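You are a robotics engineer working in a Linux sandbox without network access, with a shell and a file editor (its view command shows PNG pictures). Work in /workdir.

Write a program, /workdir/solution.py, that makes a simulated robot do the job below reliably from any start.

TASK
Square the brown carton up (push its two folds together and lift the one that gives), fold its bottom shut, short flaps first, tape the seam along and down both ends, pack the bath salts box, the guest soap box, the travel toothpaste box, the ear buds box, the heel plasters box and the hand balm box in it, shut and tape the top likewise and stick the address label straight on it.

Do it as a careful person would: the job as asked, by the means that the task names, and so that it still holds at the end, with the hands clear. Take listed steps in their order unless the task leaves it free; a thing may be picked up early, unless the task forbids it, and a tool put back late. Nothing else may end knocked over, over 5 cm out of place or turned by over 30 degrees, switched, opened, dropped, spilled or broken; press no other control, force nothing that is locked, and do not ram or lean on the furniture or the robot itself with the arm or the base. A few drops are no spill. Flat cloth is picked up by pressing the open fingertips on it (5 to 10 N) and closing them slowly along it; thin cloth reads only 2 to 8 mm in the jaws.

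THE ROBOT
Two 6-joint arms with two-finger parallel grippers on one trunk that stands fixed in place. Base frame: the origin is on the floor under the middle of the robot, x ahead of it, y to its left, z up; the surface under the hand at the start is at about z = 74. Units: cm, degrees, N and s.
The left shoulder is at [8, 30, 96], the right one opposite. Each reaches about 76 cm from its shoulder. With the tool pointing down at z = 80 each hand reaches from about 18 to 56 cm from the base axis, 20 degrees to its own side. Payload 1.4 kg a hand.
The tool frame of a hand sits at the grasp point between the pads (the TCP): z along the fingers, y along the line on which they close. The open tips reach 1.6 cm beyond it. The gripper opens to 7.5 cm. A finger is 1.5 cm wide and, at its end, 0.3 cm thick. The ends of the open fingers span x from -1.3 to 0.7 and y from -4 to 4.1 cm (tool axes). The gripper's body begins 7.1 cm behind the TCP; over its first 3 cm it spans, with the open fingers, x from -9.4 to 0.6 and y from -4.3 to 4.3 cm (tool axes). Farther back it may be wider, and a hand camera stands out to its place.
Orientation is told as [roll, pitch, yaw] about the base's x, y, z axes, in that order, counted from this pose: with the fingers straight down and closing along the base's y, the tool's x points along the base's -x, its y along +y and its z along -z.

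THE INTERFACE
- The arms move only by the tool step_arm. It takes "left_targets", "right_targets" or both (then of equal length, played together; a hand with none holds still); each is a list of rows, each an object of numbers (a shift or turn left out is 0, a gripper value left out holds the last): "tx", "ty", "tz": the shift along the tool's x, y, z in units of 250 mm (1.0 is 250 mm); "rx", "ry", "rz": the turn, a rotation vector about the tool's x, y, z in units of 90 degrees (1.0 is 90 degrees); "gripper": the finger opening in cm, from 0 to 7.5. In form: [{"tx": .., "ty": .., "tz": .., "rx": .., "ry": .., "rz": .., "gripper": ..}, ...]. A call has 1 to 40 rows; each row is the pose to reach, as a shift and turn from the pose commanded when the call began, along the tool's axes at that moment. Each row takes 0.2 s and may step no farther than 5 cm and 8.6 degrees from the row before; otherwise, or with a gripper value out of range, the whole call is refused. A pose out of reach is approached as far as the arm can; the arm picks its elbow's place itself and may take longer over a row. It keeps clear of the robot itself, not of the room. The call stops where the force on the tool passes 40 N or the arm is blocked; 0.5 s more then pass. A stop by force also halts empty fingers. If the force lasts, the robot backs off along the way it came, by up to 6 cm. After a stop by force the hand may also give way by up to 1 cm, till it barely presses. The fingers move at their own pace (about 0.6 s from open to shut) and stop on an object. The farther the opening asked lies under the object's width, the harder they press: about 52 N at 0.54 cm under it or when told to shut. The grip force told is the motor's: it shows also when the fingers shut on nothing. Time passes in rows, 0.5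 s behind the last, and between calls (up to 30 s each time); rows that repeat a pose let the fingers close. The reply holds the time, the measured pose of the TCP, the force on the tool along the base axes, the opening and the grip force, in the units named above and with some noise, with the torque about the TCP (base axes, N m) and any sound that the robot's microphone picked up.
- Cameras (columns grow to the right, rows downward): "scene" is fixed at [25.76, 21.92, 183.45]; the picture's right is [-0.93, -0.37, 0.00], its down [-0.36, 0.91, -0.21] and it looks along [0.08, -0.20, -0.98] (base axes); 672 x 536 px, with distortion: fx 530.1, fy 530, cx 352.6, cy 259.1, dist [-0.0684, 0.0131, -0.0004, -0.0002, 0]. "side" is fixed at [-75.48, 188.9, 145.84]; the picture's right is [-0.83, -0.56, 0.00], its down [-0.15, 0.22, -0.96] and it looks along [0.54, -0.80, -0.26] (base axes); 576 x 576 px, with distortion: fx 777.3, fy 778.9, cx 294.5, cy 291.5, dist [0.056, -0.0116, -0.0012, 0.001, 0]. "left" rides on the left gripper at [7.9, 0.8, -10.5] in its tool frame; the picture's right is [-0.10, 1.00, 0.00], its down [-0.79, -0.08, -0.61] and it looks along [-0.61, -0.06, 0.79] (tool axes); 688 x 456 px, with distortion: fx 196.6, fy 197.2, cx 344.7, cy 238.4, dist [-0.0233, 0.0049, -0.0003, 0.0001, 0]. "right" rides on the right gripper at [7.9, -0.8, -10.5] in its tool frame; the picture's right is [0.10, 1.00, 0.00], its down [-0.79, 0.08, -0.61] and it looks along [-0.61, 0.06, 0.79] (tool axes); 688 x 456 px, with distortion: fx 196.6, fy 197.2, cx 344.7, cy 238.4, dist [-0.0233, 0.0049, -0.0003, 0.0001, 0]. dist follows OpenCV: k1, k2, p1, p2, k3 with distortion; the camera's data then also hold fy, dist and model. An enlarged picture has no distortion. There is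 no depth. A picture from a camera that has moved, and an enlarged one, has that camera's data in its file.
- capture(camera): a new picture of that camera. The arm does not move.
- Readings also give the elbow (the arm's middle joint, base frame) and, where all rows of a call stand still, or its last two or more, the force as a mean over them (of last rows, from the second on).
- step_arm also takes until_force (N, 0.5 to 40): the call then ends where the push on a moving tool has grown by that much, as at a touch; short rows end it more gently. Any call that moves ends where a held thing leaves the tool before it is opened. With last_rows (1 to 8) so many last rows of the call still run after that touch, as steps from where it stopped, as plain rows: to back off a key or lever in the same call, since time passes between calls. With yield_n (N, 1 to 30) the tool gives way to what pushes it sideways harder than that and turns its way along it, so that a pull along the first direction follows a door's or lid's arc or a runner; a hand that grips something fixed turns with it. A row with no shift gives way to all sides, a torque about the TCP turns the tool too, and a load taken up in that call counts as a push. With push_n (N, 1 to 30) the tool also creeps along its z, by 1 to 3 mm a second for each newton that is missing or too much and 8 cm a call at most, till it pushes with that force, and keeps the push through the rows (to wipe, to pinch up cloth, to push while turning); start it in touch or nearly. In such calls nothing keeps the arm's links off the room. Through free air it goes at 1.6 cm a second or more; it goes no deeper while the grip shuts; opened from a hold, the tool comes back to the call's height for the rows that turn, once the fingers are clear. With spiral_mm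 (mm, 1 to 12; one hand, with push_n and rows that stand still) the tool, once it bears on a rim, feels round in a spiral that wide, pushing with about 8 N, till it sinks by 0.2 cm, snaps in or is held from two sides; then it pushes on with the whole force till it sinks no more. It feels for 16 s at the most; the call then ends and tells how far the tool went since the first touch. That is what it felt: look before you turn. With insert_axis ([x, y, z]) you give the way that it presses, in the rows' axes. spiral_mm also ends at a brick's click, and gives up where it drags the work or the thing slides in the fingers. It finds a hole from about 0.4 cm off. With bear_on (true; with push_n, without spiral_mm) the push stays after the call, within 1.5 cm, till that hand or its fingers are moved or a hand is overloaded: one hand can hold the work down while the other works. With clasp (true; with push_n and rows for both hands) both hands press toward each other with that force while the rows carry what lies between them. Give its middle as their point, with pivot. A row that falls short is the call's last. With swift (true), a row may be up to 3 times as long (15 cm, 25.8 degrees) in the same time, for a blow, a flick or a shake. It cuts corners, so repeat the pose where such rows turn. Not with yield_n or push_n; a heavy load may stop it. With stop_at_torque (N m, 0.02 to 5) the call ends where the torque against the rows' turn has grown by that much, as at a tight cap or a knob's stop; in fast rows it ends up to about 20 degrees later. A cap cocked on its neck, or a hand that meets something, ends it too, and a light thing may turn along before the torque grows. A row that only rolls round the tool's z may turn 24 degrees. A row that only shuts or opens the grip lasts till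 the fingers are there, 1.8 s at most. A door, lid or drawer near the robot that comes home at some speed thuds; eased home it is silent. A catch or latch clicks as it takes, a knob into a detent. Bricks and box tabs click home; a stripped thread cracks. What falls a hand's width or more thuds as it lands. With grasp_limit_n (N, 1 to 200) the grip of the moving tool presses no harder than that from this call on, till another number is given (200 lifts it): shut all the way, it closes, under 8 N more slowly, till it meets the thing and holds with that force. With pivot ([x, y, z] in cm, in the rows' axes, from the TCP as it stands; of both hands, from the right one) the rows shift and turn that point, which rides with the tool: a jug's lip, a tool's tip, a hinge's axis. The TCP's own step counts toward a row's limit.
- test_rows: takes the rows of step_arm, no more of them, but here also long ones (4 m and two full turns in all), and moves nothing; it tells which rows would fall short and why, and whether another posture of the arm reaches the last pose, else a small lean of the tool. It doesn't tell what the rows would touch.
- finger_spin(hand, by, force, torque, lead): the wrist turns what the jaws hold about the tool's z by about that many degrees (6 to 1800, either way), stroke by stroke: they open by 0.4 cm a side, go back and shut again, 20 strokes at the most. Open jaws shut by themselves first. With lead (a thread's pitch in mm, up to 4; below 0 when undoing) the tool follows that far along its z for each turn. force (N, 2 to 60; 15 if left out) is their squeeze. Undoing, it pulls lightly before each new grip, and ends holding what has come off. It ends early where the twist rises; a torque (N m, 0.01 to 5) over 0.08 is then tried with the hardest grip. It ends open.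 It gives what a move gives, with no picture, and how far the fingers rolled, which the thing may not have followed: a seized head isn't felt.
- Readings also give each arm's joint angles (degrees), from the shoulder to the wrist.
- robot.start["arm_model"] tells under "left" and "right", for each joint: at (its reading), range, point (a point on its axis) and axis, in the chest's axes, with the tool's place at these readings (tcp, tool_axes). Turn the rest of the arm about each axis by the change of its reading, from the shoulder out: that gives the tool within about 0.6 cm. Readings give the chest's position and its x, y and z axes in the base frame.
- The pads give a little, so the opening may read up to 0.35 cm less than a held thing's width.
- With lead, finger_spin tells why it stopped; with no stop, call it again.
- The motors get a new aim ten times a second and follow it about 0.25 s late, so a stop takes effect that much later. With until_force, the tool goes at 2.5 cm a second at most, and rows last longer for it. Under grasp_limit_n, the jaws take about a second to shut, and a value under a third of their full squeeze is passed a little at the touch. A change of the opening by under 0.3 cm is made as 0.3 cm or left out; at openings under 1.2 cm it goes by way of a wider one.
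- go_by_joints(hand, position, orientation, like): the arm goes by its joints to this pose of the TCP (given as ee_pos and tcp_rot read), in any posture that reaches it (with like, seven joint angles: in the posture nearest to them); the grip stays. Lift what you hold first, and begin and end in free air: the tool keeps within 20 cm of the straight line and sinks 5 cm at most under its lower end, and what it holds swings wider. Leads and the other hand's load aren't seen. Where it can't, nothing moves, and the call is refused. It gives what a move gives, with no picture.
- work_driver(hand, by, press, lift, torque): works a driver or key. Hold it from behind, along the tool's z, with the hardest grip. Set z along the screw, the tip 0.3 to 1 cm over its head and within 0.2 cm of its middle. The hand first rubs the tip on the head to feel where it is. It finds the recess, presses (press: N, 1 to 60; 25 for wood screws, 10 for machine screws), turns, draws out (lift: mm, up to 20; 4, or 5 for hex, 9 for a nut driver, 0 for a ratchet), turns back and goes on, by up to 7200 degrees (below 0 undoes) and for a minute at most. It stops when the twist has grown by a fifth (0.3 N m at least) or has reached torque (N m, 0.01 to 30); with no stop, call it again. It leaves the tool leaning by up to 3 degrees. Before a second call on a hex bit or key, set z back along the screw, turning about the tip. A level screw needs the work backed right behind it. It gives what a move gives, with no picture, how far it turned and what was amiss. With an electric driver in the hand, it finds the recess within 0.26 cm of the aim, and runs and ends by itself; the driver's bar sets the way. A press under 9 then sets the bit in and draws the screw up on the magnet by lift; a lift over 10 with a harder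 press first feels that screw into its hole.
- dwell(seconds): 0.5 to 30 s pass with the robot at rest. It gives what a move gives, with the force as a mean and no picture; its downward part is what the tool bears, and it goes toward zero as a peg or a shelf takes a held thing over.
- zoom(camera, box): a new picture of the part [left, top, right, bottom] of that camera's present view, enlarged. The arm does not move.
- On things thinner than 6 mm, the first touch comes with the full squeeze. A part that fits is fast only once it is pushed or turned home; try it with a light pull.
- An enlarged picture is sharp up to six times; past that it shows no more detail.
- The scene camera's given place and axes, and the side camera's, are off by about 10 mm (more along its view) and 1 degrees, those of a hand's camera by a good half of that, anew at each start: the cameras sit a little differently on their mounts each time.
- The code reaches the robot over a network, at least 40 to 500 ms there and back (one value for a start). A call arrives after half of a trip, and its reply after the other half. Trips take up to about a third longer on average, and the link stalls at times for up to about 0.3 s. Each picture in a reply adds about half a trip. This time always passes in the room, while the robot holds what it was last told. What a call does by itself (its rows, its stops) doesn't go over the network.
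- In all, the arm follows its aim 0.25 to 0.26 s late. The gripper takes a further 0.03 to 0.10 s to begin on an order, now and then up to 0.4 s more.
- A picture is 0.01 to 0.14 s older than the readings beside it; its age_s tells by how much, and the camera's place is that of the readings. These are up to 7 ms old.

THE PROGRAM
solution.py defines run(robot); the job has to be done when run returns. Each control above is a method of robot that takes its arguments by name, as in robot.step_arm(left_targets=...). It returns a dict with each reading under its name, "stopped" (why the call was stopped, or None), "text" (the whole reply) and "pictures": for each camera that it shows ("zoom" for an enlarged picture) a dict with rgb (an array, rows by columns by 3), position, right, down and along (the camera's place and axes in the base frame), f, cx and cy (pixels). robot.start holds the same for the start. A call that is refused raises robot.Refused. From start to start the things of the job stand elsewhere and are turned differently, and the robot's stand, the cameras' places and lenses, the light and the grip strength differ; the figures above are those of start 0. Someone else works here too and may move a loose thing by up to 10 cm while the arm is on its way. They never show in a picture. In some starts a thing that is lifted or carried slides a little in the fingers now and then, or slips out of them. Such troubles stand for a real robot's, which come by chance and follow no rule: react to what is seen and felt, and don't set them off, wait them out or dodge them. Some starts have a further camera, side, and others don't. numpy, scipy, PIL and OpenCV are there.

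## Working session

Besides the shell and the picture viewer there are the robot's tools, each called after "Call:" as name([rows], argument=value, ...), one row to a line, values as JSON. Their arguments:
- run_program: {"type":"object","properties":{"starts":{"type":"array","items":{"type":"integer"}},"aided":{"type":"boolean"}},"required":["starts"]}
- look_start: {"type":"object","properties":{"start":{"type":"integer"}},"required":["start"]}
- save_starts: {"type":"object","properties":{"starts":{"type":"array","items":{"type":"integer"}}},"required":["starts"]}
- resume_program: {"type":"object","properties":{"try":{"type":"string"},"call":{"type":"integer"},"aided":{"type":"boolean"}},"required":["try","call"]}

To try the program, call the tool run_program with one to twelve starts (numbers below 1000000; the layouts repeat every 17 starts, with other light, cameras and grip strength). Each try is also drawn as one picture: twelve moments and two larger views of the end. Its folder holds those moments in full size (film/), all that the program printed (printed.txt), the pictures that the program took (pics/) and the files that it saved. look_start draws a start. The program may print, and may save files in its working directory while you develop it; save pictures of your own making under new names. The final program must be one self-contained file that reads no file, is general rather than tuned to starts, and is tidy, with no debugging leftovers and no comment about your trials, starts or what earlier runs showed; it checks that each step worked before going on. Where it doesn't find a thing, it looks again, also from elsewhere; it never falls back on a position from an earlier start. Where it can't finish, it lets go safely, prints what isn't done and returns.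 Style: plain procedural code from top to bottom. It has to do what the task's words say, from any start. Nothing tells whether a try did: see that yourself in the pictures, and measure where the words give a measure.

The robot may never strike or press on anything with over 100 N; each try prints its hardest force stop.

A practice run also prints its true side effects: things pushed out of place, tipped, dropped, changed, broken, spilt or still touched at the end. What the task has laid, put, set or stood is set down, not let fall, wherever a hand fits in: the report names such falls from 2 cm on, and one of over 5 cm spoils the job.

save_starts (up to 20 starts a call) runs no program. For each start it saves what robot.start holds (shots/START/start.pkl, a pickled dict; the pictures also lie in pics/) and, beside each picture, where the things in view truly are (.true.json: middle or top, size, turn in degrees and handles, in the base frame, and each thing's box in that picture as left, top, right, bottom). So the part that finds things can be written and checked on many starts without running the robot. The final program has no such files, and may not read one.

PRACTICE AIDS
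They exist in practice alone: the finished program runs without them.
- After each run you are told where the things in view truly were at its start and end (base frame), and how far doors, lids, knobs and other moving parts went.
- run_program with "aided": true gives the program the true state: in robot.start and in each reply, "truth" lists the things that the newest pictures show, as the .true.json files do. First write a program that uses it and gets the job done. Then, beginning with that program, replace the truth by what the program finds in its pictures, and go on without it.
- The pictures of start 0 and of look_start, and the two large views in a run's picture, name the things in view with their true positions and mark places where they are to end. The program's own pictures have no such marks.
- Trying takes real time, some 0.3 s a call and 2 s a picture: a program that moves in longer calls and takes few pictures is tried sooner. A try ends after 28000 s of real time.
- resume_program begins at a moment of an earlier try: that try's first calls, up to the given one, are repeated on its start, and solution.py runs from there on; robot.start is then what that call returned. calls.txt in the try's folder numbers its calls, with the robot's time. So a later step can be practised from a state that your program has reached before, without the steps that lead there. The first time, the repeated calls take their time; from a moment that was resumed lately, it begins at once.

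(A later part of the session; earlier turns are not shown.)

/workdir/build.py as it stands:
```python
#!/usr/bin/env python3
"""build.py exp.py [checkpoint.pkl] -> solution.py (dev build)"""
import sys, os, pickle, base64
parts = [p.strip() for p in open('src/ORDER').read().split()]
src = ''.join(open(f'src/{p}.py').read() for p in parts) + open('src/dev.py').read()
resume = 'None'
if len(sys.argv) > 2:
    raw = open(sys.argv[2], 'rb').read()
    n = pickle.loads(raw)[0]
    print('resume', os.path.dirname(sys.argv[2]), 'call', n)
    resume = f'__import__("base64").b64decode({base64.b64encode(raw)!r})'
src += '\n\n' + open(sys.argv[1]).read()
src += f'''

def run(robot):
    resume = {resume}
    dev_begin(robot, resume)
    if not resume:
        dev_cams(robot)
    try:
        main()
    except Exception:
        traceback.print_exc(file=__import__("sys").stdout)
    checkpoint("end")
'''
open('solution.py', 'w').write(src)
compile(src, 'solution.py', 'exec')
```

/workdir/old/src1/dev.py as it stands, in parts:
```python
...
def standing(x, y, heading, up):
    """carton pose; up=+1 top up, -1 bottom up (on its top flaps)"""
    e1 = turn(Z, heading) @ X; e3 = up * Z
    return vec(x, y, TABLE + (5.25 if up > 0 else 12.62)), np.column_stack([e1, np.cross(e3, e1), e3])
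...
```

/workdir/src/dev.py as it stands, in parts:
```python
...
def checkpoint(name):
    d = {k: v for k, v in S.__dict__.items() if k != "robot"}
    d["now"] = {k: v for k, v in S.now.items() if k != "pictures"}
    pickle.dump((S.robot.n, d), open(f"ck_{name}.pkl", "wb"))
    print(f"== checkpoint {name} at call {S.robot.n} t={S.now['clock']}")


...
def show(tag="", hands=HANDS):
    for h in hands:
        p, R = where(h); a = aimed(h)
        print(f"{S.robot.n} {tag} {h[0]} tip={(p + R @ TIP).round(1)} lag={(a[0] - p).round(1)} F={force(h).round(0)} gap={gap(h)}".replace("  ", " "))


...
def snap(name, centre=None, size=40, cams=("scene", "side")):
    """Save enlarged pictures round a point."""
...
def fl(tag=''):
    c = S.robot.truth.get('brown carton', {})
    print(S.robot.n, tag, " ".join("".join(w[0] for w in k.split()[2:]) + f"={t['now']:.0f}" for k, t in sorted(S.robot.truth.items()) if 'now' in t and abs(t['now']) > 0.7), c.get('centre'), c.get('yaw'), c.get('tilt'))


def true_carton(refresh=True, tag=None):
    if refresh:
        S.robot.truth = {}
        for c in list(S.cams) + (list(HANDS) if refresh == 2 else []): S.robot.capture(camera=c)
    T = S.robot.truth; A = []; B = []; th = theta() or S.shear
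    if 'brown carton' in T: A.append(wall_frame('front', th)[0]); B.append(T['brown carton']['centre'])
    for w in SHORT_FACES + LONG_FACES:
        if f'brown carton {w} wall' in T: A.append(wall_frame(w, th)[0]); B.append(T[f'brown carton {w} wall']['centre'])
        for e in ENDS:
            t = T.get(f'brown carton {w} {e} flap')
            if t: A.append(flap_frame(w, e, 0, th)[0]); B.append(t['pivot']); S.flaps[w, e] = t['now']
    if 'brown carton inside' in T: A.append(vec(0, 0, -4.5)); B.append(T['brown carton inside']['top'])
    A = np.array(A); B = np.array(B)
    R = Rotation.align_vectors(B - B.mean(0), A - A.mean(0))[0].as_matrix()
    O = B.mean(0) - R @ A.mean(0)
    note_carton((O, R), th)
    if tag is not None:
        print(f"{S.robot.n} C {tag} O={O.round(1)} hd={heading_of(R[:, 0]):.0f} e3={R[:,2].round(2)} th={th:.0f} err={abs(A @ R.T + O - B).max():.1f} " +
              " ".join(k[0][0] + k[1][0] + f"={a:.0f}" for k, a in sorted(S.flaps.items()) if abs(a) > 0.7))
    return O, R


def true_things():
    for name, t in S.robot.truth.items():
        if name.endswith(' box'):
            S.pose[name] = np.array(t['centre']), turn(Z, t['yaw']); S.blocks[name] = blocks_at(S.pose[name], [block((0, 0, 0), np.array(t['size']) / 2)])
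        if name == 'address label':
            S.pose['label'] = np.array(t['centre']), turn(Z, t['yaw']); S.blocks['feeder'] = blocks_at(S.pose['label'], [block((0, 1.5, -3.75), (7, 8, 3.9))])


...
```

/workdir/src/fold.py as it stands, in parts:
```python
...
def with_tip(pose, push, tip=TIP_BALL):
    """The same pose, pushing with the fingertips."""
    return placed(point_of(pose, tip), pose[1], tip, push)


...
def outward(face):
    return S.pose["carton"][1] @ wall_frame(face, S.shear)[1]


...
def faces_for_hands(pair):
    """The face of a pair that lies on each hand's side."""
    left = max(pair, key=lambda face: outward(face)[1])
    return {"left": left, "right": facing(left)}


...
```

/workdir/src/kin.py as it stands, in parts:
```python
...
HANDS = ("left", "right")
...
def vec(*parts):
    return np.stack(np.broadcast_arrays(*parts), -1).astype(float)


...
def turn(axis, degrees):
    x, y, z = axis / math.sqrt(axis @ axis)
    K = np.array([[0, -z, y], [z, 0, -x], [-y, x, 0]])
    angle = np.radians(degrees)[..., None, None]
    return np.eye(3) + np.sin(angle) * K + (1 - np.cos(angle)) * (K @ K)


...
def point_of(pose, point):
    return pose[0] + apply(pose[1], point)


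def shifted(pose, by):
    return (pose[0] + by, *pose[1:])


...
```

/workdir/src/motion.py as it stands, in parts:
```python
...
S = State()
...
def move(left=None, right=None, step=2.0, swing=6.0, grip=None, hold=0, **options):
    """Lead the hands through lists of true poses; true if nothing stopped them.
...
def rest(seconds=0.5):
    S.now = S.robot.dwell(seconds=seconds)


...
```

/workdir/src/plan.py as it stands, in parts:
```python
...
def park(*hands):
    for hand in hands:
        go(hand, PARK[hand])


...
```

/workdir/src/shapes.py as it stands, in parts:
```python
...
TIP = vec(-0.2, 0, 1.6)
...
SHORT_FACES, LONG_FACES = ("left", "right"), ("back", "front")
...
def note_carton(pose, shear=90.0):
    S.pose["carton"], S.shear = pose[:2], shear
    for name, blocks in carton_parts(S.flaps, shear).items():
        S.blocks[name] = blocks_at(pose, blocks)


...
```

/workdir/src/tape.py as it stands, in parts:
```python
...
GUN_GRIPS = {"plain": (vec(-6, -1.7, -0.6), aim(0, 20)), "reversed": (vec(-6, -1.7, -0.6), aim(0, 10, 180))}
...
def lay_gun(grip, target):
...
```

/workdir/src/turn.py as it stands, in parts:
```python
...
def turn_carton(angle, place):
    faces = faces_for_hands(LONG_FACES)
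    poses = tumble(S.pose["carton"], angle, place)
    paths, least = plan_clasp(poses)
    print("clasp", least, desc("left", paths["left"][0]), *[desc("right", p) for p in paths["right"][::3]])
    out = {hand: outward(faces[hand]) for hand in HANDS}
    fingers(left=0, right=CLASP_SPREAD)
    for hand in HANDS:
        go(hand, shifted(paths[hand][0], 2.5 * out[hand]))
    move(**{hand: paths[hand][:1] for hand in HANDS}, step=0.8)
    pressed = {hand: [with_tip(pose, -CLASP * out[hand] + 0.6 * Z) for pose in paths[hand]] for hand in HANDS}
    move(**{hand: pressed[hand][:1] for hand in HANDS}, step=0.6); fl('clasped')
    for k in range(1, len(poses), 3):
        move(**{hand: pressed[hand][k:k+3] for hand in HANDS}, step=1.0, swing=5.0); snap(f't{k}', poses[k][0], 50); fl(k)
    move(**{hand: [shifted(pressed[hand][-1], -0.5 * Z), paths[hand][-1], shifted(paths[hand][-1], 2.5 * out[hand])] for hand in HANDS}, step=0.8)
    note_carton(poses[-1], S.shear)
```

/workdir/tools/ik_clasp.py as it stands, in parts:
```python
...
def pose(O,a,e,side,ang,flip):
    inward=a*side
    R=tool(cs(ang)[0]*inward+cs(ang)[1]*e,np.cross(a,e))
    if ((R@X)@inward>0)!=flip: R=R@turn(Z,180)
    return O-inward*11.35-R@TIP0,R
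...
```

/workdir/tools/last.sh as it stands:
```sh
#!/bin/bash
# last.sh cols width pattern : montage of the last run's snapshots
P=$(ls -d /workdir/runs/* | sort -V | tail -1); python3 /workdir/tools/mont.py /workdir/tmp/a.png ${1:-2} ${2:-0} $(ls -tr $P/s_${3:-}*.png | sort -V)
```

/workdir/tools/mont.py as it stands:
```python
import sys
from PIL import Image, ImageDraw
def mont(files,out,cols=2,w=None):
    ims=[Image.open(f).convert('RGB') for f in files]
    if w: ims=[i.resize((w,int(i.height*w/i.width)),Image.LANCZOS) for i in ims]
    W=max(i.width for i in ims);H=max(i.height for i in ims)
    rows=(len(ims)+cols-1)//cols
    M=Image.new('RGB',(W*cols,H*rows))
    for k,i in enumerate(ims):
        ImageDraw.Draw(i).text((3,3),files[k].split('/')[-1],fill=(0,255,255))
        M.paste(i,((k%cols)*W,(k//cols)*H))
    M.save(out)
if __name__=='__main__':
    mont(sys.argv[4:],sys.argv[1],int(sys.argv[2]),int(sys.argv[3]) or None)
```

```bash
cd /workdir && python3 - <<'E'
import re
s=open('src/dev.py').read()
s=s.replace("""    A = np.array(A); B = np.array(B)
    R = Rotation.align_vectors(B - B.mean(0), A - A.mean(0))[0].as_matrix()
""","""    A = np.array(A); B = np.array(B)
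    if len(A) < 3 or np.linalg.svd(A - A.mean(0))[1][1] < 2:
        print('few truth points', len(A))
        if len(A) and 'carton' in S.pose:
            R = S.pose['carton'][1]; note_carton((B.mean(0) - R @ A.mean(0), R), th)
        return S.pose.get('carton')
    R = Rotation.align_vectors(B - B.mean(0), A - A.mean(0))[0].as_matrix()
""")
open('src/dev.py','w').write(s)
E
cat > exp/e37.py <<'E'
def main():
    note_carton(standing(48.8,-7.4,-25,'bottom') , 87)
    turned=(vec(46,-50,76.9), turn(Z,62.0))
    lay_gun(GUN_GRIPS['reversed'], turned); park('right', 'left')
    true_carton(2, tag='start'); true_things()
    print({k:(v.get('centre'),v.get('pivot')) for k,v in S.robot.truth.items() if 'carton' in k})
    checkpoint('laid')
    for S.pivot in (1,3):
        turn_carton(-90, vec(50,-6,0)); true_carton(2, tag='turned')
    park('left','right'); true_carton(tag='upright'); snap('z',S.pose['carton'][0],40)
    checkpoint('upright')
E
python3 build.py exp/e37.py runs/050_start5/ck_taped.pkl
```

```text
resume runs/050_start5 call 212
```

Call:
resume_program(try="runs/050_start5", call=212, aided=true)

```text
start 5: the program ran to its end; ended at 474 s after 31 calls; force stops 1, the hardest at 57 N; side effects: none; picture: runs/052_start5/film.png
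truly, at the start (base frame, cm): brown carton middle [50.3, 3.5, 74.2], turned -90.0 degrees; bath salts box middle [52.3, 31.6, 76.0], turned -140.0 degrees; brown carton inside top [45.8, 3.5, 81.8], turned -90.0 degrees; guest soap box middle [43.6, 20.6, 75.5], turned 149.0 degrees; travel toothpaste box middle [70.2, 3.2, 75.4], turned -93.0 degrees; ear buds box middle [60.4, -30.4, 75.9], turned 28.0 degrees; heel plasters box middle [54.5, 46.1, 75.2], turned -149.0 degrees; hand balm box middle [46.7, -31.2, 76.0], turned -75.0 degrees; address label middle [69.8, 25.5, 81.5], turned -74.0 degrees; brown carton back bottom flap middle [41.3, -11.5, 75.1], turned to 0.0 degrees (shut 90.0, open 0.0); brown carton right bottom flap middle [41.7, -15.0, 74.4], turned to -0.0 degrees (shut 90.0, open 0.0); brown carton back wall middle [50.2, -11.5, 75.1], turned to 178.0 degrees (shut 90.0, open 0.0); brown carton front bottom flap middle [41.4, 3.5, 74.2], turned to 0.0 degrees (shut 90.0, open 0.0); brown carton left bottom flap middle [41.8, 7.0, 74.8], turned to 0.0 degrees (shut 90.0, open 0.0); brown carton left wall middle [50.3, 7.0, 74.8], turned to 2.0 degrees (shut 90.0, open 0.0); brown carton back top flap middle [59.1, -11.5, 75.1], turned to 0.0 degrees (shut 90.0, open 0.0)
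truly, at the end (base frame, cm): brown carton middle [44.8, -15.3, 86.8], turned -23.0 degrees; bath salts box middle [52.3, 31.6, 76.0], turned -140.0 degrees; brown carton inside top [47.8, -8.2, 91.2], turned -23.0 degrees; guest soap box middle [43.6, 21.0, 75.5], turned 151.0 degrees; travel toothpaste box middle [70.2, 3.2, 75.4], turned -93.0 degrees; ear buds box middle [60.4, -30.4, 75.9], turned 28.0 degrees; heel plasters box middle [54.5, 46.1, 75.2], turned -149.0 degrees; hand balm box middle [46.7, -31.2, 76.0], turned -75.0 degrees; address label middle [69.8, 25.5, 81.5], turned -74.0 degrees; brown carton back wall middle [51.4, -1.5, 86.6], turned to 92.6 degrees (shut 90.0, open 0.0); brown carton front bottom flap middle [46.3, -11.8, 91.8], turned to 90.3 degrees (shut 90.0, open 0.0); brown carton back top flap middle [51.3, -1.7, 77.8], turned to 1.6 degrees (shut 90.0, open 0.0); brown carton back bottom flap middle [49.9, -4.9, 91.7], turned to 90.3 degrees (shut 90.0, open 0.0); brown carton left bottom flap middle [41.3, -5.6, 91.2], turned to 93.6 degrees (shut 90.0, open 0.0); brown carton right bottom flap middle [54.9, -11.1, 91.4], turned to 90.1 degrees (shut 90.0, open 0.0); brown carton left wall middle [37.8, -4.0, 86.7], turned to 87.4 degrees (shut 90.0, open 0.0)
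truly, parts that move: brown carton back bottom flap turns from 90 (shut) to 0 (open) degrees: 0 at the start, 0 to 90.3 on the way, 90.3 at the end; brown carton right bottom flap turns from 90 (shut) to 0 (open) degrees: -0 at the start, -0 to 90.9 on the way, 90.1 at the end; brown carton back wall turns from 90 (shut) to 0 (open) degrees: 178 at the start, 92.6 to 178 on the way, 92.6 at the end; brown carton front bottom flap turns from 90 (shut) to 0 (open) degrees: 0 at the start, 0 to 90.3 on the way, 90.3 at the end; brown carton left bottom flap turns from 90 (shut) to 0 (open) degrees: 0 at the start, 0 to 94.1 on the way, 93.6 at the end; brown carton left wall turns from 90 (shut) to 0 (open) degrees: 2 at the start, 2 to 87.4 on the way, 87.4 at the end; brown carton back top flap turns from 90 (shut) to 0 (open) degrees: 0 at the start, 0 to 6.6 on the way, 1.6 at the end; brown carton front top flap turns from 90 (shut) to 0 (open) degrees: 1 at the start, 1 to 1 on the way, 1 at the end
few truth points 2
{'brown carton': ([45.4, -14.3, 86.6], None), 'brown carton inside': (None, None)}
== checkpoint laid at call 223 t=437.7
clasp 1.5298496886075768 (hd -99 lean 72 q [34. 73. 89.]) (hd 49 lean 64 q [-39. -34. -51.]) (hd 70 lean 71 q [ -3. -62. -24.]) (hd 82 lean 80 q [ -2. -79.   6.])
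229 clasped bbf=90 btf=1 bw=93 fbf=90 ftf=1 lbf=94 rbf=91 [45.2, -14.2, 86.7] -26.0 90
232 1 bbf=90 bw=93 fbf=90 lbf=94 lw=87 rbf=91 rw=87 [43.6, -16.8, 86.6] -24.0 90
235 4 bbf=90 btf=7 bw=93 fbf=90 lbf=94 lw=87 rbf=90 [44.1, -15.6, 86.6] -24.0 90
240 C turned O=[ 46.6 -10.7  87.2] hd=-24 e3=[ 0.04  0.08 -1.  ] th=87 err=0.2 bb=90 fb=90 ft=1 lb=94 lt=1 rb=90
clasp 0.8573464829125873 (hd -99 lean 72 q [17. 71. 78.]) (hd 51 lean 69 q [-55. -44. -53.]) (hd 72 lean 76 q [-17. -68. -23.]) (hd 84 lean 85 q [-31. -83.  22.])
  [call 243 step_arm: stopped in row 4 (right hand): the force on the tool passed its limit at 57 N (the readings are from after the]
Traceback (most recent call last):
  File "solution.py", line 1271, in run
    main()
    ~~~~^^
  File "solution.py", line 1260, in main
    turn_carton(-90, vec(50,-6,0)); true_carton(2, tag='turned')
    ~~~~~~~~~~~^^^^^^^^^^^^^^^^^^^
  File "solution.py", line 1064, in turn_carton
    go(hand, shifted(paths[hand][0], 2.5 * out[hand]))
    ~~^^^^^^^^^^^^^^^^^^^^^^^^^^^^^^^^^^^^^^^^^^^^^^^^
  File "solution.py", line 602, in go
    raise Trouble("the arm met something on its way")
<run_path>.Trouble: the arm met something on its way
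== checkpoint end at call 243 t=473.9
```

```bash
cd /workdir && tools/last.sh 1 1100
```

```text
(no output)
```

View /workdir/tmp/a.png

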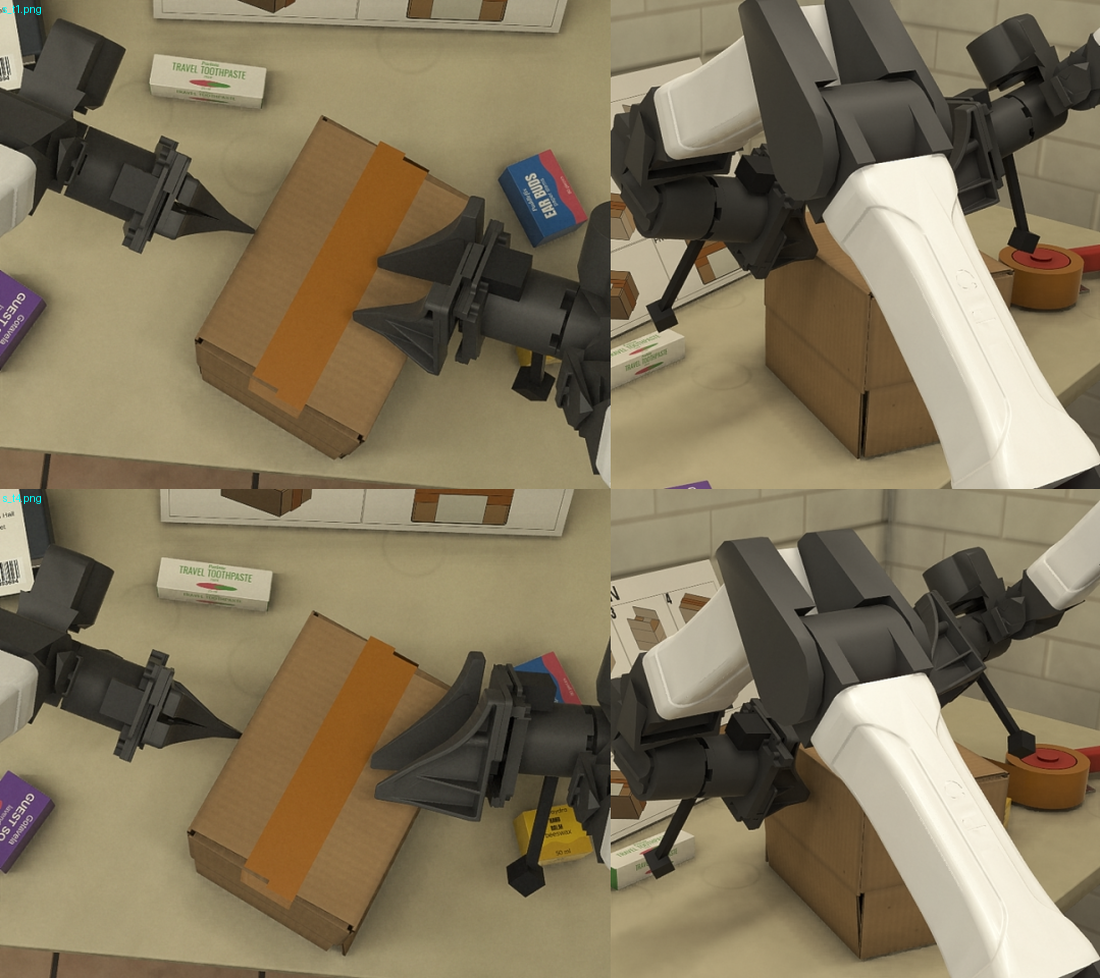

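```bash
cd /workdir && sed -n 222,236p runs/052_start5/calls.txt | cut -c1-400; ls runs/052_start5; cat tools/lib.py
```

```text
222 438.0 s capture
223 438.1 s capture
224 439.8 s step_arm
225 447.4 s step_arm
226 449.2 s step_arm
227 454.4 s step_arm
228 455.8 s step_arm
229 457.9 s step_arm
230 461.1 s step_arm
231 461.2 s zoom
232 461.3 s zoom
233 464.9 s step_arm
234 464.9 s zoom
235 465.0 s zoom
236 468.3 s step_arm
calls.txt
ck_end.pkl
ck_laid.pkl
film
film.png
pics
printed.txt
s_t1.png
s_t4.png
solution.py
import os
os.chdir('/workdir')
_src=''.join(open(f'src/{p}.py').read() for p in open('src/ORDER').read().split())+open('src/dev.py').read()
exec(compile(_src,'lib','exec'))
S.flaw={h:np.zeros(18) for h in HANDS}; S.goal,S.load,S.carried,S.pose,S.blocks,S.flaps={},{},{},{},{},{}
```

```bash
cd /workdir && python3 - <<'E'
s=open('src/turn.py').read()
s=s.replace("""    move(**{hand: paths[hand][:1] for hand in HANDS}, step=0.8)
""","""    show('pre'); print(poses[0][0], [point_of(paths[h][0], TIP) for h in HANDS])
    move(**{hand: paths[hand][:1] for hand in HANDS}, step=0.8); show('touch'); snap('s0', poses[0][0], 50)
""").replace("fl('clasped')","fl('clasped'); show(); snap('s1', poses[0][0], 50)").replace("fl(k)","fl(k); show()")
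open('src/turn.py','w').write(s)
E
cat > exp/e38.py <<'E'
def main():
    for S.pivot in (1,):
        turn_carton(-90, vec(50,-6,0)); true_carton(2, tag='turned')
E
python3 build.py exp/e38.py runs/052_start5/ck_laid.pkl
```

```text
resume runs/052_start5 call 223
```

Call:
resume_program(try="runs/052_start5", call=223, aided=true)

```text
start 5: the program ran to its end; ended at 470 s after 21 calls; force stops 0; side effects: parcel front bottom is still touched; picture: runs/053_start5/film.png
truly, at the start (base frame, cm): brown carton middle [50.3, 3.5, 74.2], turned -90.0 degrees; bath salts box middle [52.3, 31.6, 76.0], turned -140.0 degrees; brown carton inside top [45.8, 3.5, 81.8], turned -90.0 degrees; guest soap box middle [43.6, 20.6, 75.5], turned 149.0 degrees; travel toothpaste box middle [70.2, 3.2, 75.4], turned -93.0 degrees; ear buds box middle [60.4, -30.4, 75.9], turned 28.0 degrees; heel plasters box middle [54.5, 46.1, 75.2], turned -149.0 degrees; hand balm box middle [46.7, -31.2, 76.0], turned -75.0 degrees; address label middle [69.8, 25.5, 81.5], turned -74.0 degrees; brown carton back bottom flap middle [41.3, -11.5, 75.1], turned to 0.0 degrees (shut 90.0, open 0.0); brown carton right bottom flap middle [41.7, -15.0, 74.4], turned to -0.0 degrees (shut 90.0, open 0.0); brown carton back wall middle [50.2, -11.5, 75.1], turned to 178.0 degrees (shut 90.0, open 0.0); brown carton front bottom flap middle [41.4, 3.5, 74.2], turned to 0.0 degrees (shut 90.0, open 0.0); brown carton left bottom flap middle [41.8, 7.0, 74.8], turned to 0.0 degrees (shut 90.0, open 0.0); brown carton left wall middle [50.3, 7.0, 74.8], turned to 2.0 degrees (shut 90.0, open 0.0); brown carton back top flap middle [59.1, -11.5, 75.1], turned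 to 0.0 degrees (shut 90.0, open 0.0)
truly, at the end (base frame, cm): brown carton middle [43.3, -17.5, 86.6], turned -24.0 degrees; bath salts box middle [52.3, 31.6, 76.0], turned -140.0 degrees; brown carton inside top [46.2, -10.8, 91.6], turned -24.0 degrees; guest soap box middle [43.6, 21.0, 75.5], turned 151.0 degrees; travel toothpaste box middle [70.2, 3.2, 75.4], turned -93.0 degrees; ear buds box middle [60.4, -30.4, 75.9], turned 28.0 degrees; heel plasters box middle [54.5, 46.1, 75.2], turned -149.0 degrees; hand balm box middle [46.7, -31.2, 76.0], turned -75.0 degrees; address label middle [69.8, 25.5, 81.5], turned -74.0 degrees; brown carton front bottom flap middle [44.7, -14.4, 91.9], turned to 90.3 degrees (shut 90.0, open 0.0); brown carton back bottom flap middle [48.3, -7.6, 92.5], turned to 90.3 degrees (shut 90.0, open 0.0); brown carton right bottom flap middle [53.3, -13.8, 91.8], turned to 90.2 degrees (shut 90.0, open 0.0); brown carton back wall middle [50.0, -3.8, 87.7], turned to 92.6 degrees (shut 90.0, open 0.0); brown carton left bottom flap middle [39.7, -8.1, 91.6], turned to 93.9 degrees (shut 90.0, open 0.0); brown carton back top flap middle [50.3, -3.2, 78.9], turned to 0.3 degrees (shut 90.0, open 0.0); brown carton right wall middle [56.9, -15.1, 87.2], turned to 87.4 degrees (shut 90.0, open 0.0)
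truly, parts that move: brown carton back bottom flap turns from 90 (shut) to 0 (open) degrees: 0 at the start, 0 to 90.3 on the way, 90.3 at the end; brown carton right bottom flap turns from 90 (shut) to 0 (open) degrees: -0 at the start, -0 to 90.9 on the way, 90.2 at the end; brown carton back wall turns from 90 (shut) to 0 (open) degrees: 178 at the start, 92.6 to 178 on the way, 92.6 at the end; brown carton front bottom flap turns from 90 (shut) to 0 (open) degrees: 0 at the start, 0 to 90.3 on the way, 90.3 at the end; brown carton left bottom flap turns from 90 (shut) to 0 (open) degrees: 0 at the start, 0 to 94.1 on the way, 93.9 at the end; brown carton left wall turns from 90 (shut) to 0 (open) degrees: 2 at the start, 2 to 87.4 on the way, 87.4 at the end; brown carton back top flap turns from 90 (shut) to 0 (open) degrees: 0 at the start, 0 to 7.9 on the way, 0.3 at the end; brown carton front top flap turns from 90 (shut) to 0 (open) degrees: 1 at the start, 1 to 1 on the way, 1 at the end
clasp 1.5298496886075768 (hd -99 lean 72 q [34. 73. 89.]) (hd 49 lean 64 q [-39. -34. -51.]) (hd 70 lean 71 q [ -3. -62. -24.]) (hd 82 lean 80 q [ -2. -79.   6.])
227 pre l tip=[53.9 1.6 85.4] lag=[-0.2 0.2 0.1] F=[-4. 0. 1.] gap=0.0
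227 pre r tip=[ 44. -16.8 85.3] lag=[0.2 0. 0.1] F=[-1. -2. 3.] gap=4.98
[48.8  -7.41 86.6 ] [array([52.62, -0.47, 85.45]), array([ 45.2 , -14.48,  85.39])]
228 touch l tip=[52.6 -0.4 84.7] lag=[-0. -0.1 0.7] F=[ 8. 2. -2.] gap=0.0
228 touch r tip=[ 45.2 -14.6 85.3] lag=[0. 0.1 0.1] F=[-2. -2. 2.] gap=4.98
231 clasped bbf=90 btf=1 bw=93 fbf=90 ftf=1 lbf=94 rbf=91 [45.2, -14.2, 86.7] -26.0 90
231 l tip=[52.1 -0.6 84.9] lag=[0.5 0.1 0.6] F=[-5. 6. -1.] gap=0.0
231 r tip=[ 45.3 -14.3 85.7] lag=[-0.1 -0.1 -0.3] F=[-5. -8. -2.] gap=4.98
236 1 bbf=90 btf=1 bw=93 fbf=90 lbf=94 lw=87 rbf=90 [43.6, -16.8, 86.6] -24.0 90
236 l tip=[49.8 -2.4 92.1] lag=[ 2.6 3. -0.1] F=[ 0. -2. -2.] gap=0.0
236 r tip=[ 45.4 -11.7 94.1] lag=[-0.3 -1.7 -1.7] F=[-5. 2. -1.] gap=4.98
239 4 bbf=90 btf=8 bw=93 fbf=90 lbf=94 lw=87 rbf=90 [44.1, -15.6, 86.6] -24.0 90
239 l tip=[50.4 -1.4 87.6] lag=[ 2.1 2.9 -2.2] F=[4. 2. 3.] gap=0.0
239 r tip=[ 46.3 -11.5 95.1] lag=[-0.9 -1.2 -8.8] F=[-8. -1. 24.] gap=4.76
244 C turned O=[ 46.6 -10.6  87.2] hd=-24 e3=[ 0.03  0.07 -1.  ] th=87 err=0.3 bb=90 fb=90 ft=1 lb=94 lt=1 rb=90
== checkpoint end at call 244 t=469.3
```

```bash
cd /workdir && python3 - <<'E'
s=open('src/turn.py').read()
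a=s.index("    for k in range(1, len(poses), 3):"); b=s.index("    move(**{hand: [shifted(pressed[hand][-1]")
s=s[:a]+"""    checkpoint('clasped')
    for dz in (1,2,3):
        move(**{hand: [shifted(pressed[hand][0], dz*Z)] for hand in HANDS}, step=0.5); fl(dz); show()
    snap('s2', poses[0][0], 50); return
    for k in range(1, len(poses)):
        move(**{hand: pressed[hand][k:k+1] for hand in HANDS}, step=1.0, swing=5.0); fl(k); show()
"""+s[b:]
open('src/turn.py','w').write(s)
E
python3 build.py exp/e38.py runs/052_start5/ck_laid.pkl
```

```text
resume runs/052_start5 call 223
```

Call:
resume_program(try="runs/052_start5", call=223, aided=true)

```text
start 5: the program ran to its end; ended at 464 s after 19 calls; force stops 0; side effects: parcel is still touched; parcel back is still touched; picture: runs/054_start5/film.png
truly, at the start (base frame, cm): brown carton middle [50.3, 3.5, 74.2], turned -90.0 degrees; bath salts box middle [52.3, 31.6, 76.0], turned -140.0 degrees; brown carton inside top [45.8, 3.5, 81.8], turned -90.0 degrees; guest soap box middle [43.6, 20.6, 75.5], turned 149.0 degrees; travel toothpaste box middle [70.2, 3.2, 75.4], turned -93.0 degrees; ear buds box middle [60.4, -30.4, 75.9], turned 28.0 degrees; heel plasters box middle [54.5, 46.1, 75.2], turned -149.0 degrees; hand balm box middle [46.7, -31.2, 76.0], turned -75.0 degrees; address label middle [69.8, 25.5, 81.5], turned -74.0 degrees; brown carton back bottom flap middle [41.3, -11.5, 75.1], turned to 0.0 degrees (shut 90.0, open 0.0); brown carton right bottom flap middle [41.7, -15.0, 74.4], turned to -0.0 degrees (shut 90.0, open 0.0); brown carton back wall middle [50.2, -11.5, 75.1], turned to 178.0 degrees (shut 90.0, open 0.0); brown carton front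 bottom flap middle [41.4, 3.5, 74.2], turned to 0.0 degrees (shut 90.0, open 0.0); brown carton left bottom flap middle [41.8, 7.0, 74.8], turned to 0.0 degrees (shut 90.0, open 0.0); brown carton left wall middle [50.3, 7.0, 74.8], turned to 2.0 degrees (shut 90.0, open 0.0); brown carton back top flap middle [59.1, -11.5, 75.1], turned to 0.0 degrees (shut 90.0, open 0.0)
truly, at the end (base frame, cm): brown carton middle [45.2, -14.1, 86.7], turned -26.0 degrees; bath salts box middle [52.3, 31.6, 76.0], turned -140.0 degrees; brown carton inside top [48.6, -7.2, 91.1], turned -26.0 degrees; guest soap box middle [43.6, 21.0, 75.5], turned 151.0 degrees; travel toothpaste box middle [70.2, 3.2, 75.4], turned -93.0 degrees; ear buds box middle [60.4, -30.4, 75.9], turned 28.0 degrees; heel plasters box middle [54.5, 46.1, 75.2], turned -149.0 degrees; hand balm box middle [46.7, -31.2, 76.0], turned -75.0 degrees; address label middle [69.8, 25.5, 81.5], turned -74.0 degrees; brown carton back wall middle [52.6, -0.6, 86.6], turned to 92.6 degrees (shut 90.0, open 0.0); brown carton front bottom flap middle [46.9, -10.7, 91.7], turned to 90.3 degrees (shut 90.0, open 0.0); brown carton back bottom flap middle [50.9, -4.1, 91.7], turned to 90.3 degrees (shut 90.0, open 0.0); brown carton back top flap middle [52.6, -0.7, 77.8], turned to 1.2 degrees (shut 90.0, open 0.0); brown carton front top flap middle [45.3, -14.1, 77.8], turned to 1.0 degrees (shut 90.0, open 0.0); brown carton left bottom flap middle [42.2, -4.3, 91.1], turned to 94.0 degrees (shut 90.0, open 0.0); brown carton right bottom flap middle [55.6, -10.5, 91.3], turned to 90.5 degrees (shut 90.0, open 0.0)
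truly, parts that move: brown carton back bottom flap turns from 90 (shut) to 0 (open) degrees: 0 at the start, 0 to 90.3 on the way, 90.3 at the end; brown carton right bottom flap turns from 90 (shut) to 0 (open) degrees: -0 at the start, -0 to 90.9 on the way, 90.5 at the end; brown carton back wall turns from 90 (shut) to 0 (open) degrees: 178 at the start, 92.6 to 178 on the way, 92.6 at the end; brown carton front bottom flap turns from 90 (shut) to 0 (open) degrees: 0 at the start, 0 to 90.3 on the way, 90.3 at the end; brown carton left bottom flap turns from 90 (shut) to 0 (open) degrees: 0 at the start, 0 to 94.1 on the way, 94 at the end; brown carton left wall turns from 90 (shut) to 0 (open) degrees: 2 at the start, 2 to 87.4 on the way, 87.4 at the end; brown carton back top flap turns from 90 (shut) to 0 (open) degrees: 0 at the start, 0 to 1.9 on the way, 1.2 at the end; brown carton left top flap turns from 90 (shut) to 0 (open) degrees: 1.2 at the start, 1.2 to 1.2 on the way, 1.2 at the end
clasp 1.5298496886075768 (hd -99 lean 72 q [34. 73. 89.]) (hd 49 lean 64 q [-39. -34. -51.]) (hd 70 lean 71 q [ -3. -62. -24.]) (hd 82 lean 80 q [ -2. -79.   6.])
227 pre l tip=[53.9 1.6 85.4] lag=[-0.2 0.2 0.1] F=[-5. -0. 2.] gap=0.0
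227 pre r tip=[ 44. -16.8 85.3] lag=[0.1 0.1 0.1] F=[ 1. -1. 4.] gap=4.98
[48.8  -7.41 86.6 ] [array([52.62, -0.47, 85.45]), array([ 45.2 , -14.48,  85.39])]
228 touch l tip=[52.6 -0.4 84.7] lag=[-0. -0.1 0.7] F=[10. -0. -2.] gap=0.0
228 touch r tip=[ 45.2 -14.6 85.4] lag=[-0.  0.1 0. ] F=[-6. -4. 2.] gap=4.98
231 clasped bbf=90 btf=1 bw=93 fbf=90 ftf=1 lbf=94 rbf=91 [45.2, -14.2, 86.7] -26.0 90
231 l tip=[52.2 -0.6 84.9] lag=[0.4 0.2 0.6] F=[11. 8. -3.] gap=0.0
231 r tip=[ 45.3 -14.3 85.7] lag=[-0.1 -0.1 -0.3] F=[-7. -8. -3.] gap=4.98
== checkpoint clasped at call 233 t=458.9
234 1 bbf=90 btf=1 bw=93 fbf=90 ftf=1 lbf=94 rbf=91 [45.2, -14.1, 86.7] -26.0 90
234 l tip=[52.6 -0.7 86.3] lag=[-0.  0.3 0.2] F=[ 8. 7. -2.] gap=0.0
234 r tip=[ 45.4 -14.3 86.7] lag=[-0.2 -0.2 -0.3] F=[-5. -8. -4.] gap=4.98
235 2 bbf=90 btf=1 bw=93 fbf=90 ftf=1 lbf=94 rbf=91 [45.2, -14.1, 86.7] -26.0 90
235 l tip=[52.5 -0.7 87.1] lag=[0.1 0.2 0.4] F=[10. 4. -4.] gap=0.0
235 r tip=[ 45.4 -14.3 87.8] lag=[-0.2 -0.2 -0.4] F=[-4. -7. -4.] gap=4.98
236 3 bbf=90 btf=1 bw=93 fbf=90 ftf=1 lbf=94 rbf=90 [45.2, -14.1, 86.7] -26.0 90
236 l tip=[52.5 -0.7 87.9] lag=[0.1 0.2 0.5] F=[ 3. 7. -3.] gap=0.0
236 r tip=[ 45.4 -14.3 88.7] lag=[-0.2 -0.2 -0.3] F=[-4. -7. -3.] gap=4.98
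242 C turned O=[48.9 -7.4 86.6] hd=-26 e3=[ 0. -0. -1.] th=87 err=0.3 bb=90 bt=1 fb=90 ft=1 lb=94 lt=1 rb=90
== checkpoint end at call 242 t=462.9
```

```bash
cd /workdir && tools/last.sh 1 1100
```

```text
(no output)
```

View /workdir/tmp/a.png

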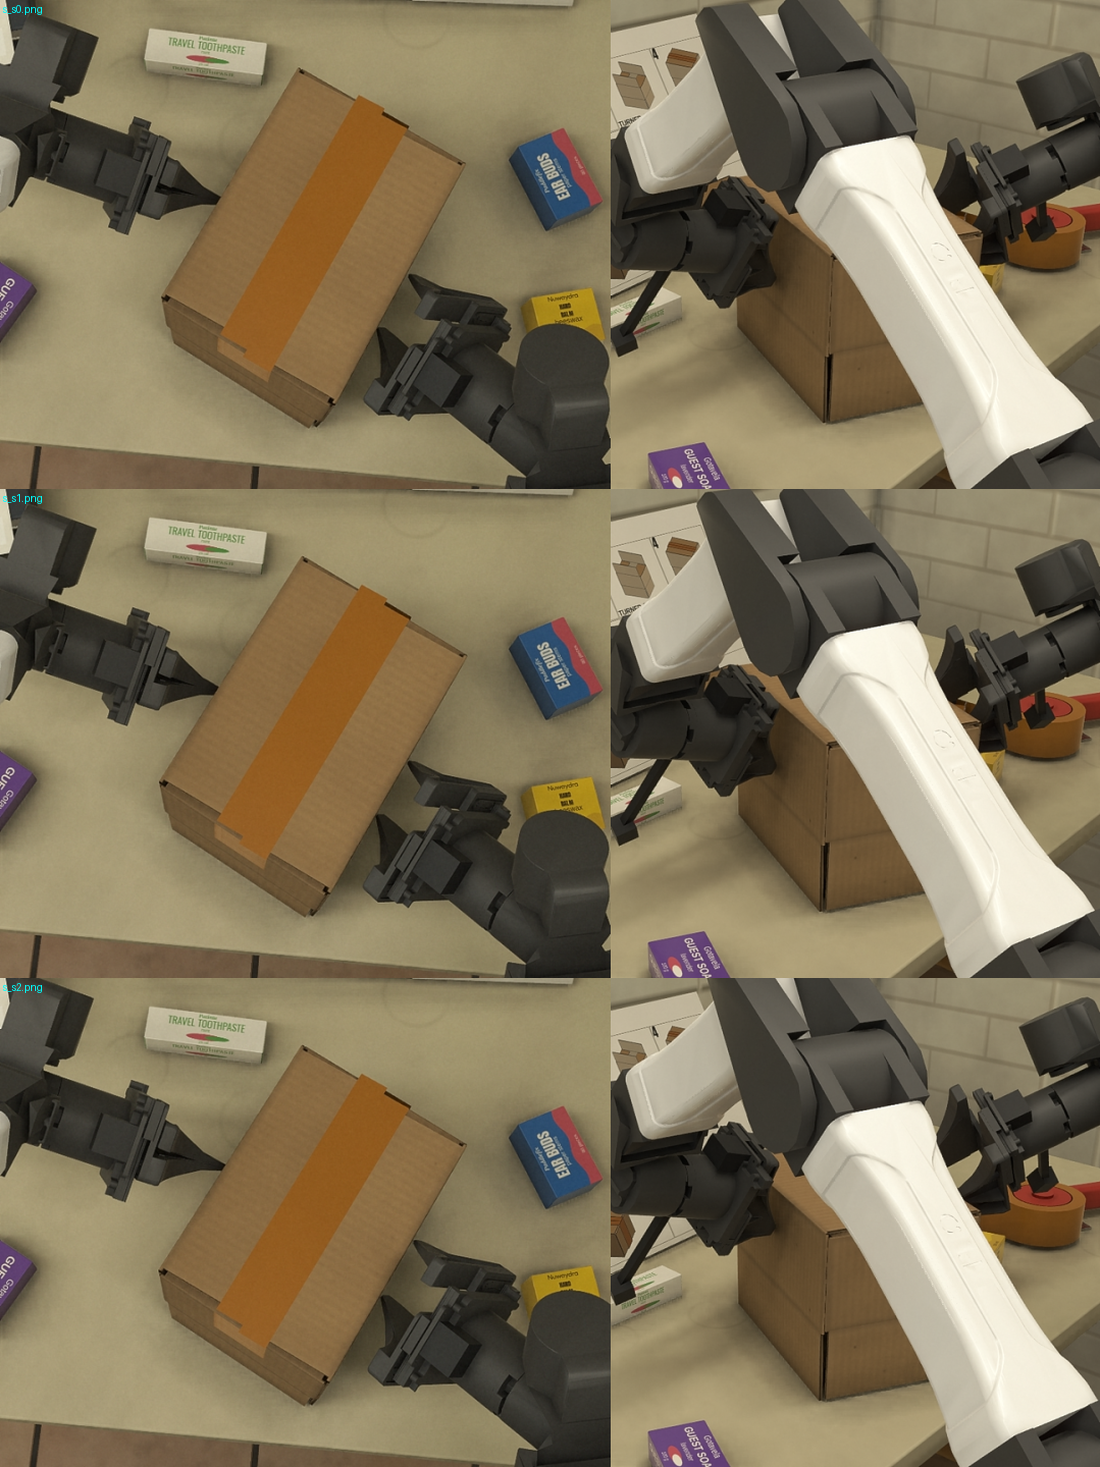

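```bash
cd /workdir && cat > exp/e39.py <<'E'
def main():
    faces = faces_for_hands(LONG_FACES); out = {hand: outward(faces[hand]) for hand in HANDS}
    base={h:S.goal[h][:2] for h in HANDS}
    for F in (14,20,28):
        P={h:with_tip(base[h], -F*out[h]+0.6*Z) for h in HANDS}
        move(**{h:[P[h]] for h in HANDS}, step=0.5); rest(1); print(F, S.now['left_mean force'], S.now['right_mean force'])
        move(**{h:[shifted(P[h],2*Z)] for h in HANDS}, step=0.5); fl(F); show()
        rest(3); fl('3s')
        move(**{h:[P[h]] for h in HANDS}, step=0.5)
E
python3 build.py exp/e39.py runs/054_start5/ck_clasped.pkl
```

```text
resume runs/054_start5 call 233
```

Call:
resume_program(try="runs/054_start5", call=233, aided=true)

```text
start 5: the program ran to its end; ended at 490 s after 15 calls; force stops 0; side effects: parcel is still touched; parcel back is still touched; picture: runs/055_start5/film.png
truly, at the start (base frame, cm): brown carton middle [50.3, 3.5, 74.2], turned -90.0 degrees; bath salts box middle [52.3, 31.6, 76.0], turned -140.0 degrees; brown carton inside top [45.8, 3.5, 81.8], turned -90.0 degrees; guest soap box middle [43.6, 20.6, 75.5], turned 149.0 degrees; travel toothpaste box middle [70.2, 3.2, 75.4], turned -93.0 degrees; ear buds box middle [60.4, -30.4, 75.9], turned 28.0 degrees; heel plasters box middle [54.5, 46.1, 75.2], turned -149.0 degrees; hand balm box middle [46.7, -31.2, 76.0], turned -75.0 degrees; address label middle [69.8, 25.5, 81.5], turned -74.0 degrees; brown carton back bottom flap middle [41.3, -11.5, 75.1], turned to 0.0 degrees (shut 90.0, open 0.0); brown carton right bottom flap middle [41.7, -15.0, 74.4], turned to -0.0 degrees (shut 90.0, open 0.0); brown carton back wall middle [50.2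, -11.5, 75.1], turned to 178.0 degrees (shut 90.0, open 0.0); brown carton front bottom flap middle [41.4, 3.5, 74.2], turned to 0.0 degrees (shut 90.0, open 0.0); brown carton left bottom flap middle [41.8, 7.0, 74.8], turned to 0.0 degrees (shut 90.0, open 0.0); brown carton left wall middle [50.3, 7.0, 74.8], turned to 2.0 degrees (shut 90.0, open 0.0); brown carton back top flap middle [59.1, -11.5, 75.1], turned to 0.0 degrees (shut 90.0, open 0.0)
truly, at the end (base frame, cm): brown carton middle [45.7, -11.4, 89.5], turned -32.0 degrees; bath salts box middle [52.3, 31.6, 76.0], turned -140.0 degrees; brown carton inside top [50.1, -4.2, 92.2], turned -32.0 degrees; guest soap box middle [43.6, 21.0, 75.5], turned 151.0 degrees; travel toothpaste box middle [70.2, 3.2, 75.4], turned -93.0 degrees; ear buds box middle [60.4, -30.4, 75.9], turned 28.0 degrees; heel plasters box middle [54.5, 46.1, 75.2], turned -149.0 degrees; hand balm box middle [46.7, -31.2, 76.0], turned -75.0 degrees; address label middle [69.8, 25.5, 81.5], turned -74.0 degrees; brown carton back wall middle [54.2, 1.0, 86.2], turned to 92.6 degrees (shut 90.0, open 0.0); brown carton front bottom flap middle [48.2, -7.3, 93.6], turned to 90.3 degrees (shut 90.0, open 0.0); brown carton back top flap middle [53.0, -0.9, 77.6], turned to 5.7 degrees (shut 90.0, open 0.0); brown carton back bottom flap middle [52.8, -1.3, 92.0], turned to 90.3 degrees (shut 90.0, open 0.0); brown carton front top flap middle [44.7, -12.9, 80.8], turned to 0.9 degrees (shut 90.0, open 0.0); brown carton left bottom flap middle [44.1, -0.6, 92.2], turned to 94.0 degrees (shut 90.0, open 0.0); brown carton right bottom flap middle [56.8, -8.1, 92.4], turned to 90.0 degrees (shut 90.0, open 0.0)
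truly, parts that move: brown carton back bottom flap turns from 90 (shut) to 0 (open) degrees: 0 at the start, 0 to 90.3 on the way, 90.3 at the end; brown carton right bottom flap turns from 90 (shut) to 0 (open) degrees: -0 at the start, -0 to 90.9 on the way, 90 at the end; brown carton back wall turns from 90 (shut) to 0 (open) degrees: 178 at the start, 92.6 to 178 on the way, 92.6 at the end; brown carton front bottom flap turns from 90 (shut) to 0 (open) degrees: 0 at the start, 0 to 90.3 on the way, 90.3 at the end; brown carton left bottom flap turns from 90 (shut) to 0 (open) degrees: 0 at the start, 0 to 94.1 on the way, 94 at the end; brown carton left wall turns from 90 (shut) to 0 (open) degrees: 2 at the start, 2 to 87.4 on the way, 87.4 at the end; brown carton back top flap turns from 90 (shut) to 0 (open) degrees: 0 at the start, 0 to 5.7 on the way, 5.7 at the end; brown carton left top flap turns from 90 (shut) to 0 (open) degrees: 1.2 at the start, 1.2 to 1.2 on the way, 1.2 at the end
14 [10.14, 11.12, -1.43] [-5.91, -13.46, -2.81]
236 14 bbf=90 btf=1 bw=93 fbf=90 ftf=1 lbf=94 rbf=90 [45.2, -14.1, 86.7] -26.0 90
236 l tip=[52.4 -0.9 87. ] lag=[0.2 0.4 0.4] F=[ 4. 10. -3.] gap=0.0
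236 r tip=[ 45.3 -14.2 87.8] lag=[-0.1 -0.3 -0.4] F=[ -7. -11. -7.] gap=4.98
237 3s bbf=90 btf=1 bw=93 fbf=90 ftf=1 lbf=94 rbf=90 [45.2, -14.1, 86.7] -26.0 90
20 [3.11, 15.54, 0.0] [-10.93, -17.56, -0.91]
241 20 bbf=90 bw=93 fbf=90 ftf=1 lbf=94 rbf=90 [45.0, -13.8, 87.3] -28.0 92
241 l tip=[52.4 -1.1 87. ] lag=[0.2 0.6 0.5] F=[ 3. 14. -3.] gap=0.0
241 r tip=[ 45.5 -14.  88.2] lag=[-0.3 -0.5 -0.8] F=[-11. -16. -4.] gap=4.98
242 3s bbf=90 bw=93 fbf=90 ftf=1 lbf=94 rbf=90 [45.0, -13.8, 87.3] -28.0 93
28 [11.8, 21.29, -1.48] [-12.18, -23.73, -1.48]
246 28 bbf=90 btf=1 bw=93 fbf=90 ftf=1 lbf=94 rbf=90 [45.3, -11.9, 90.1] -32.0 103
246 l tip=[52.6 -0.5 84.4] lag=[0. 0.1 3. ] F=[ 18. 22. -10.] gap=0.0
246 r tip=[ 45.5 -11.4 91.6] lag=[-0.4 -2.9 -4. ] F=[-16. -23.  1.] gap=4.98
247 3s bbf=90 btf=1 bw=93 fbf=90 ftf=1 lbf=94 rbf=90 [45.3, -11.8, 90.1] -32.0 103
== checkpoint end at call 248 t=489.6
```

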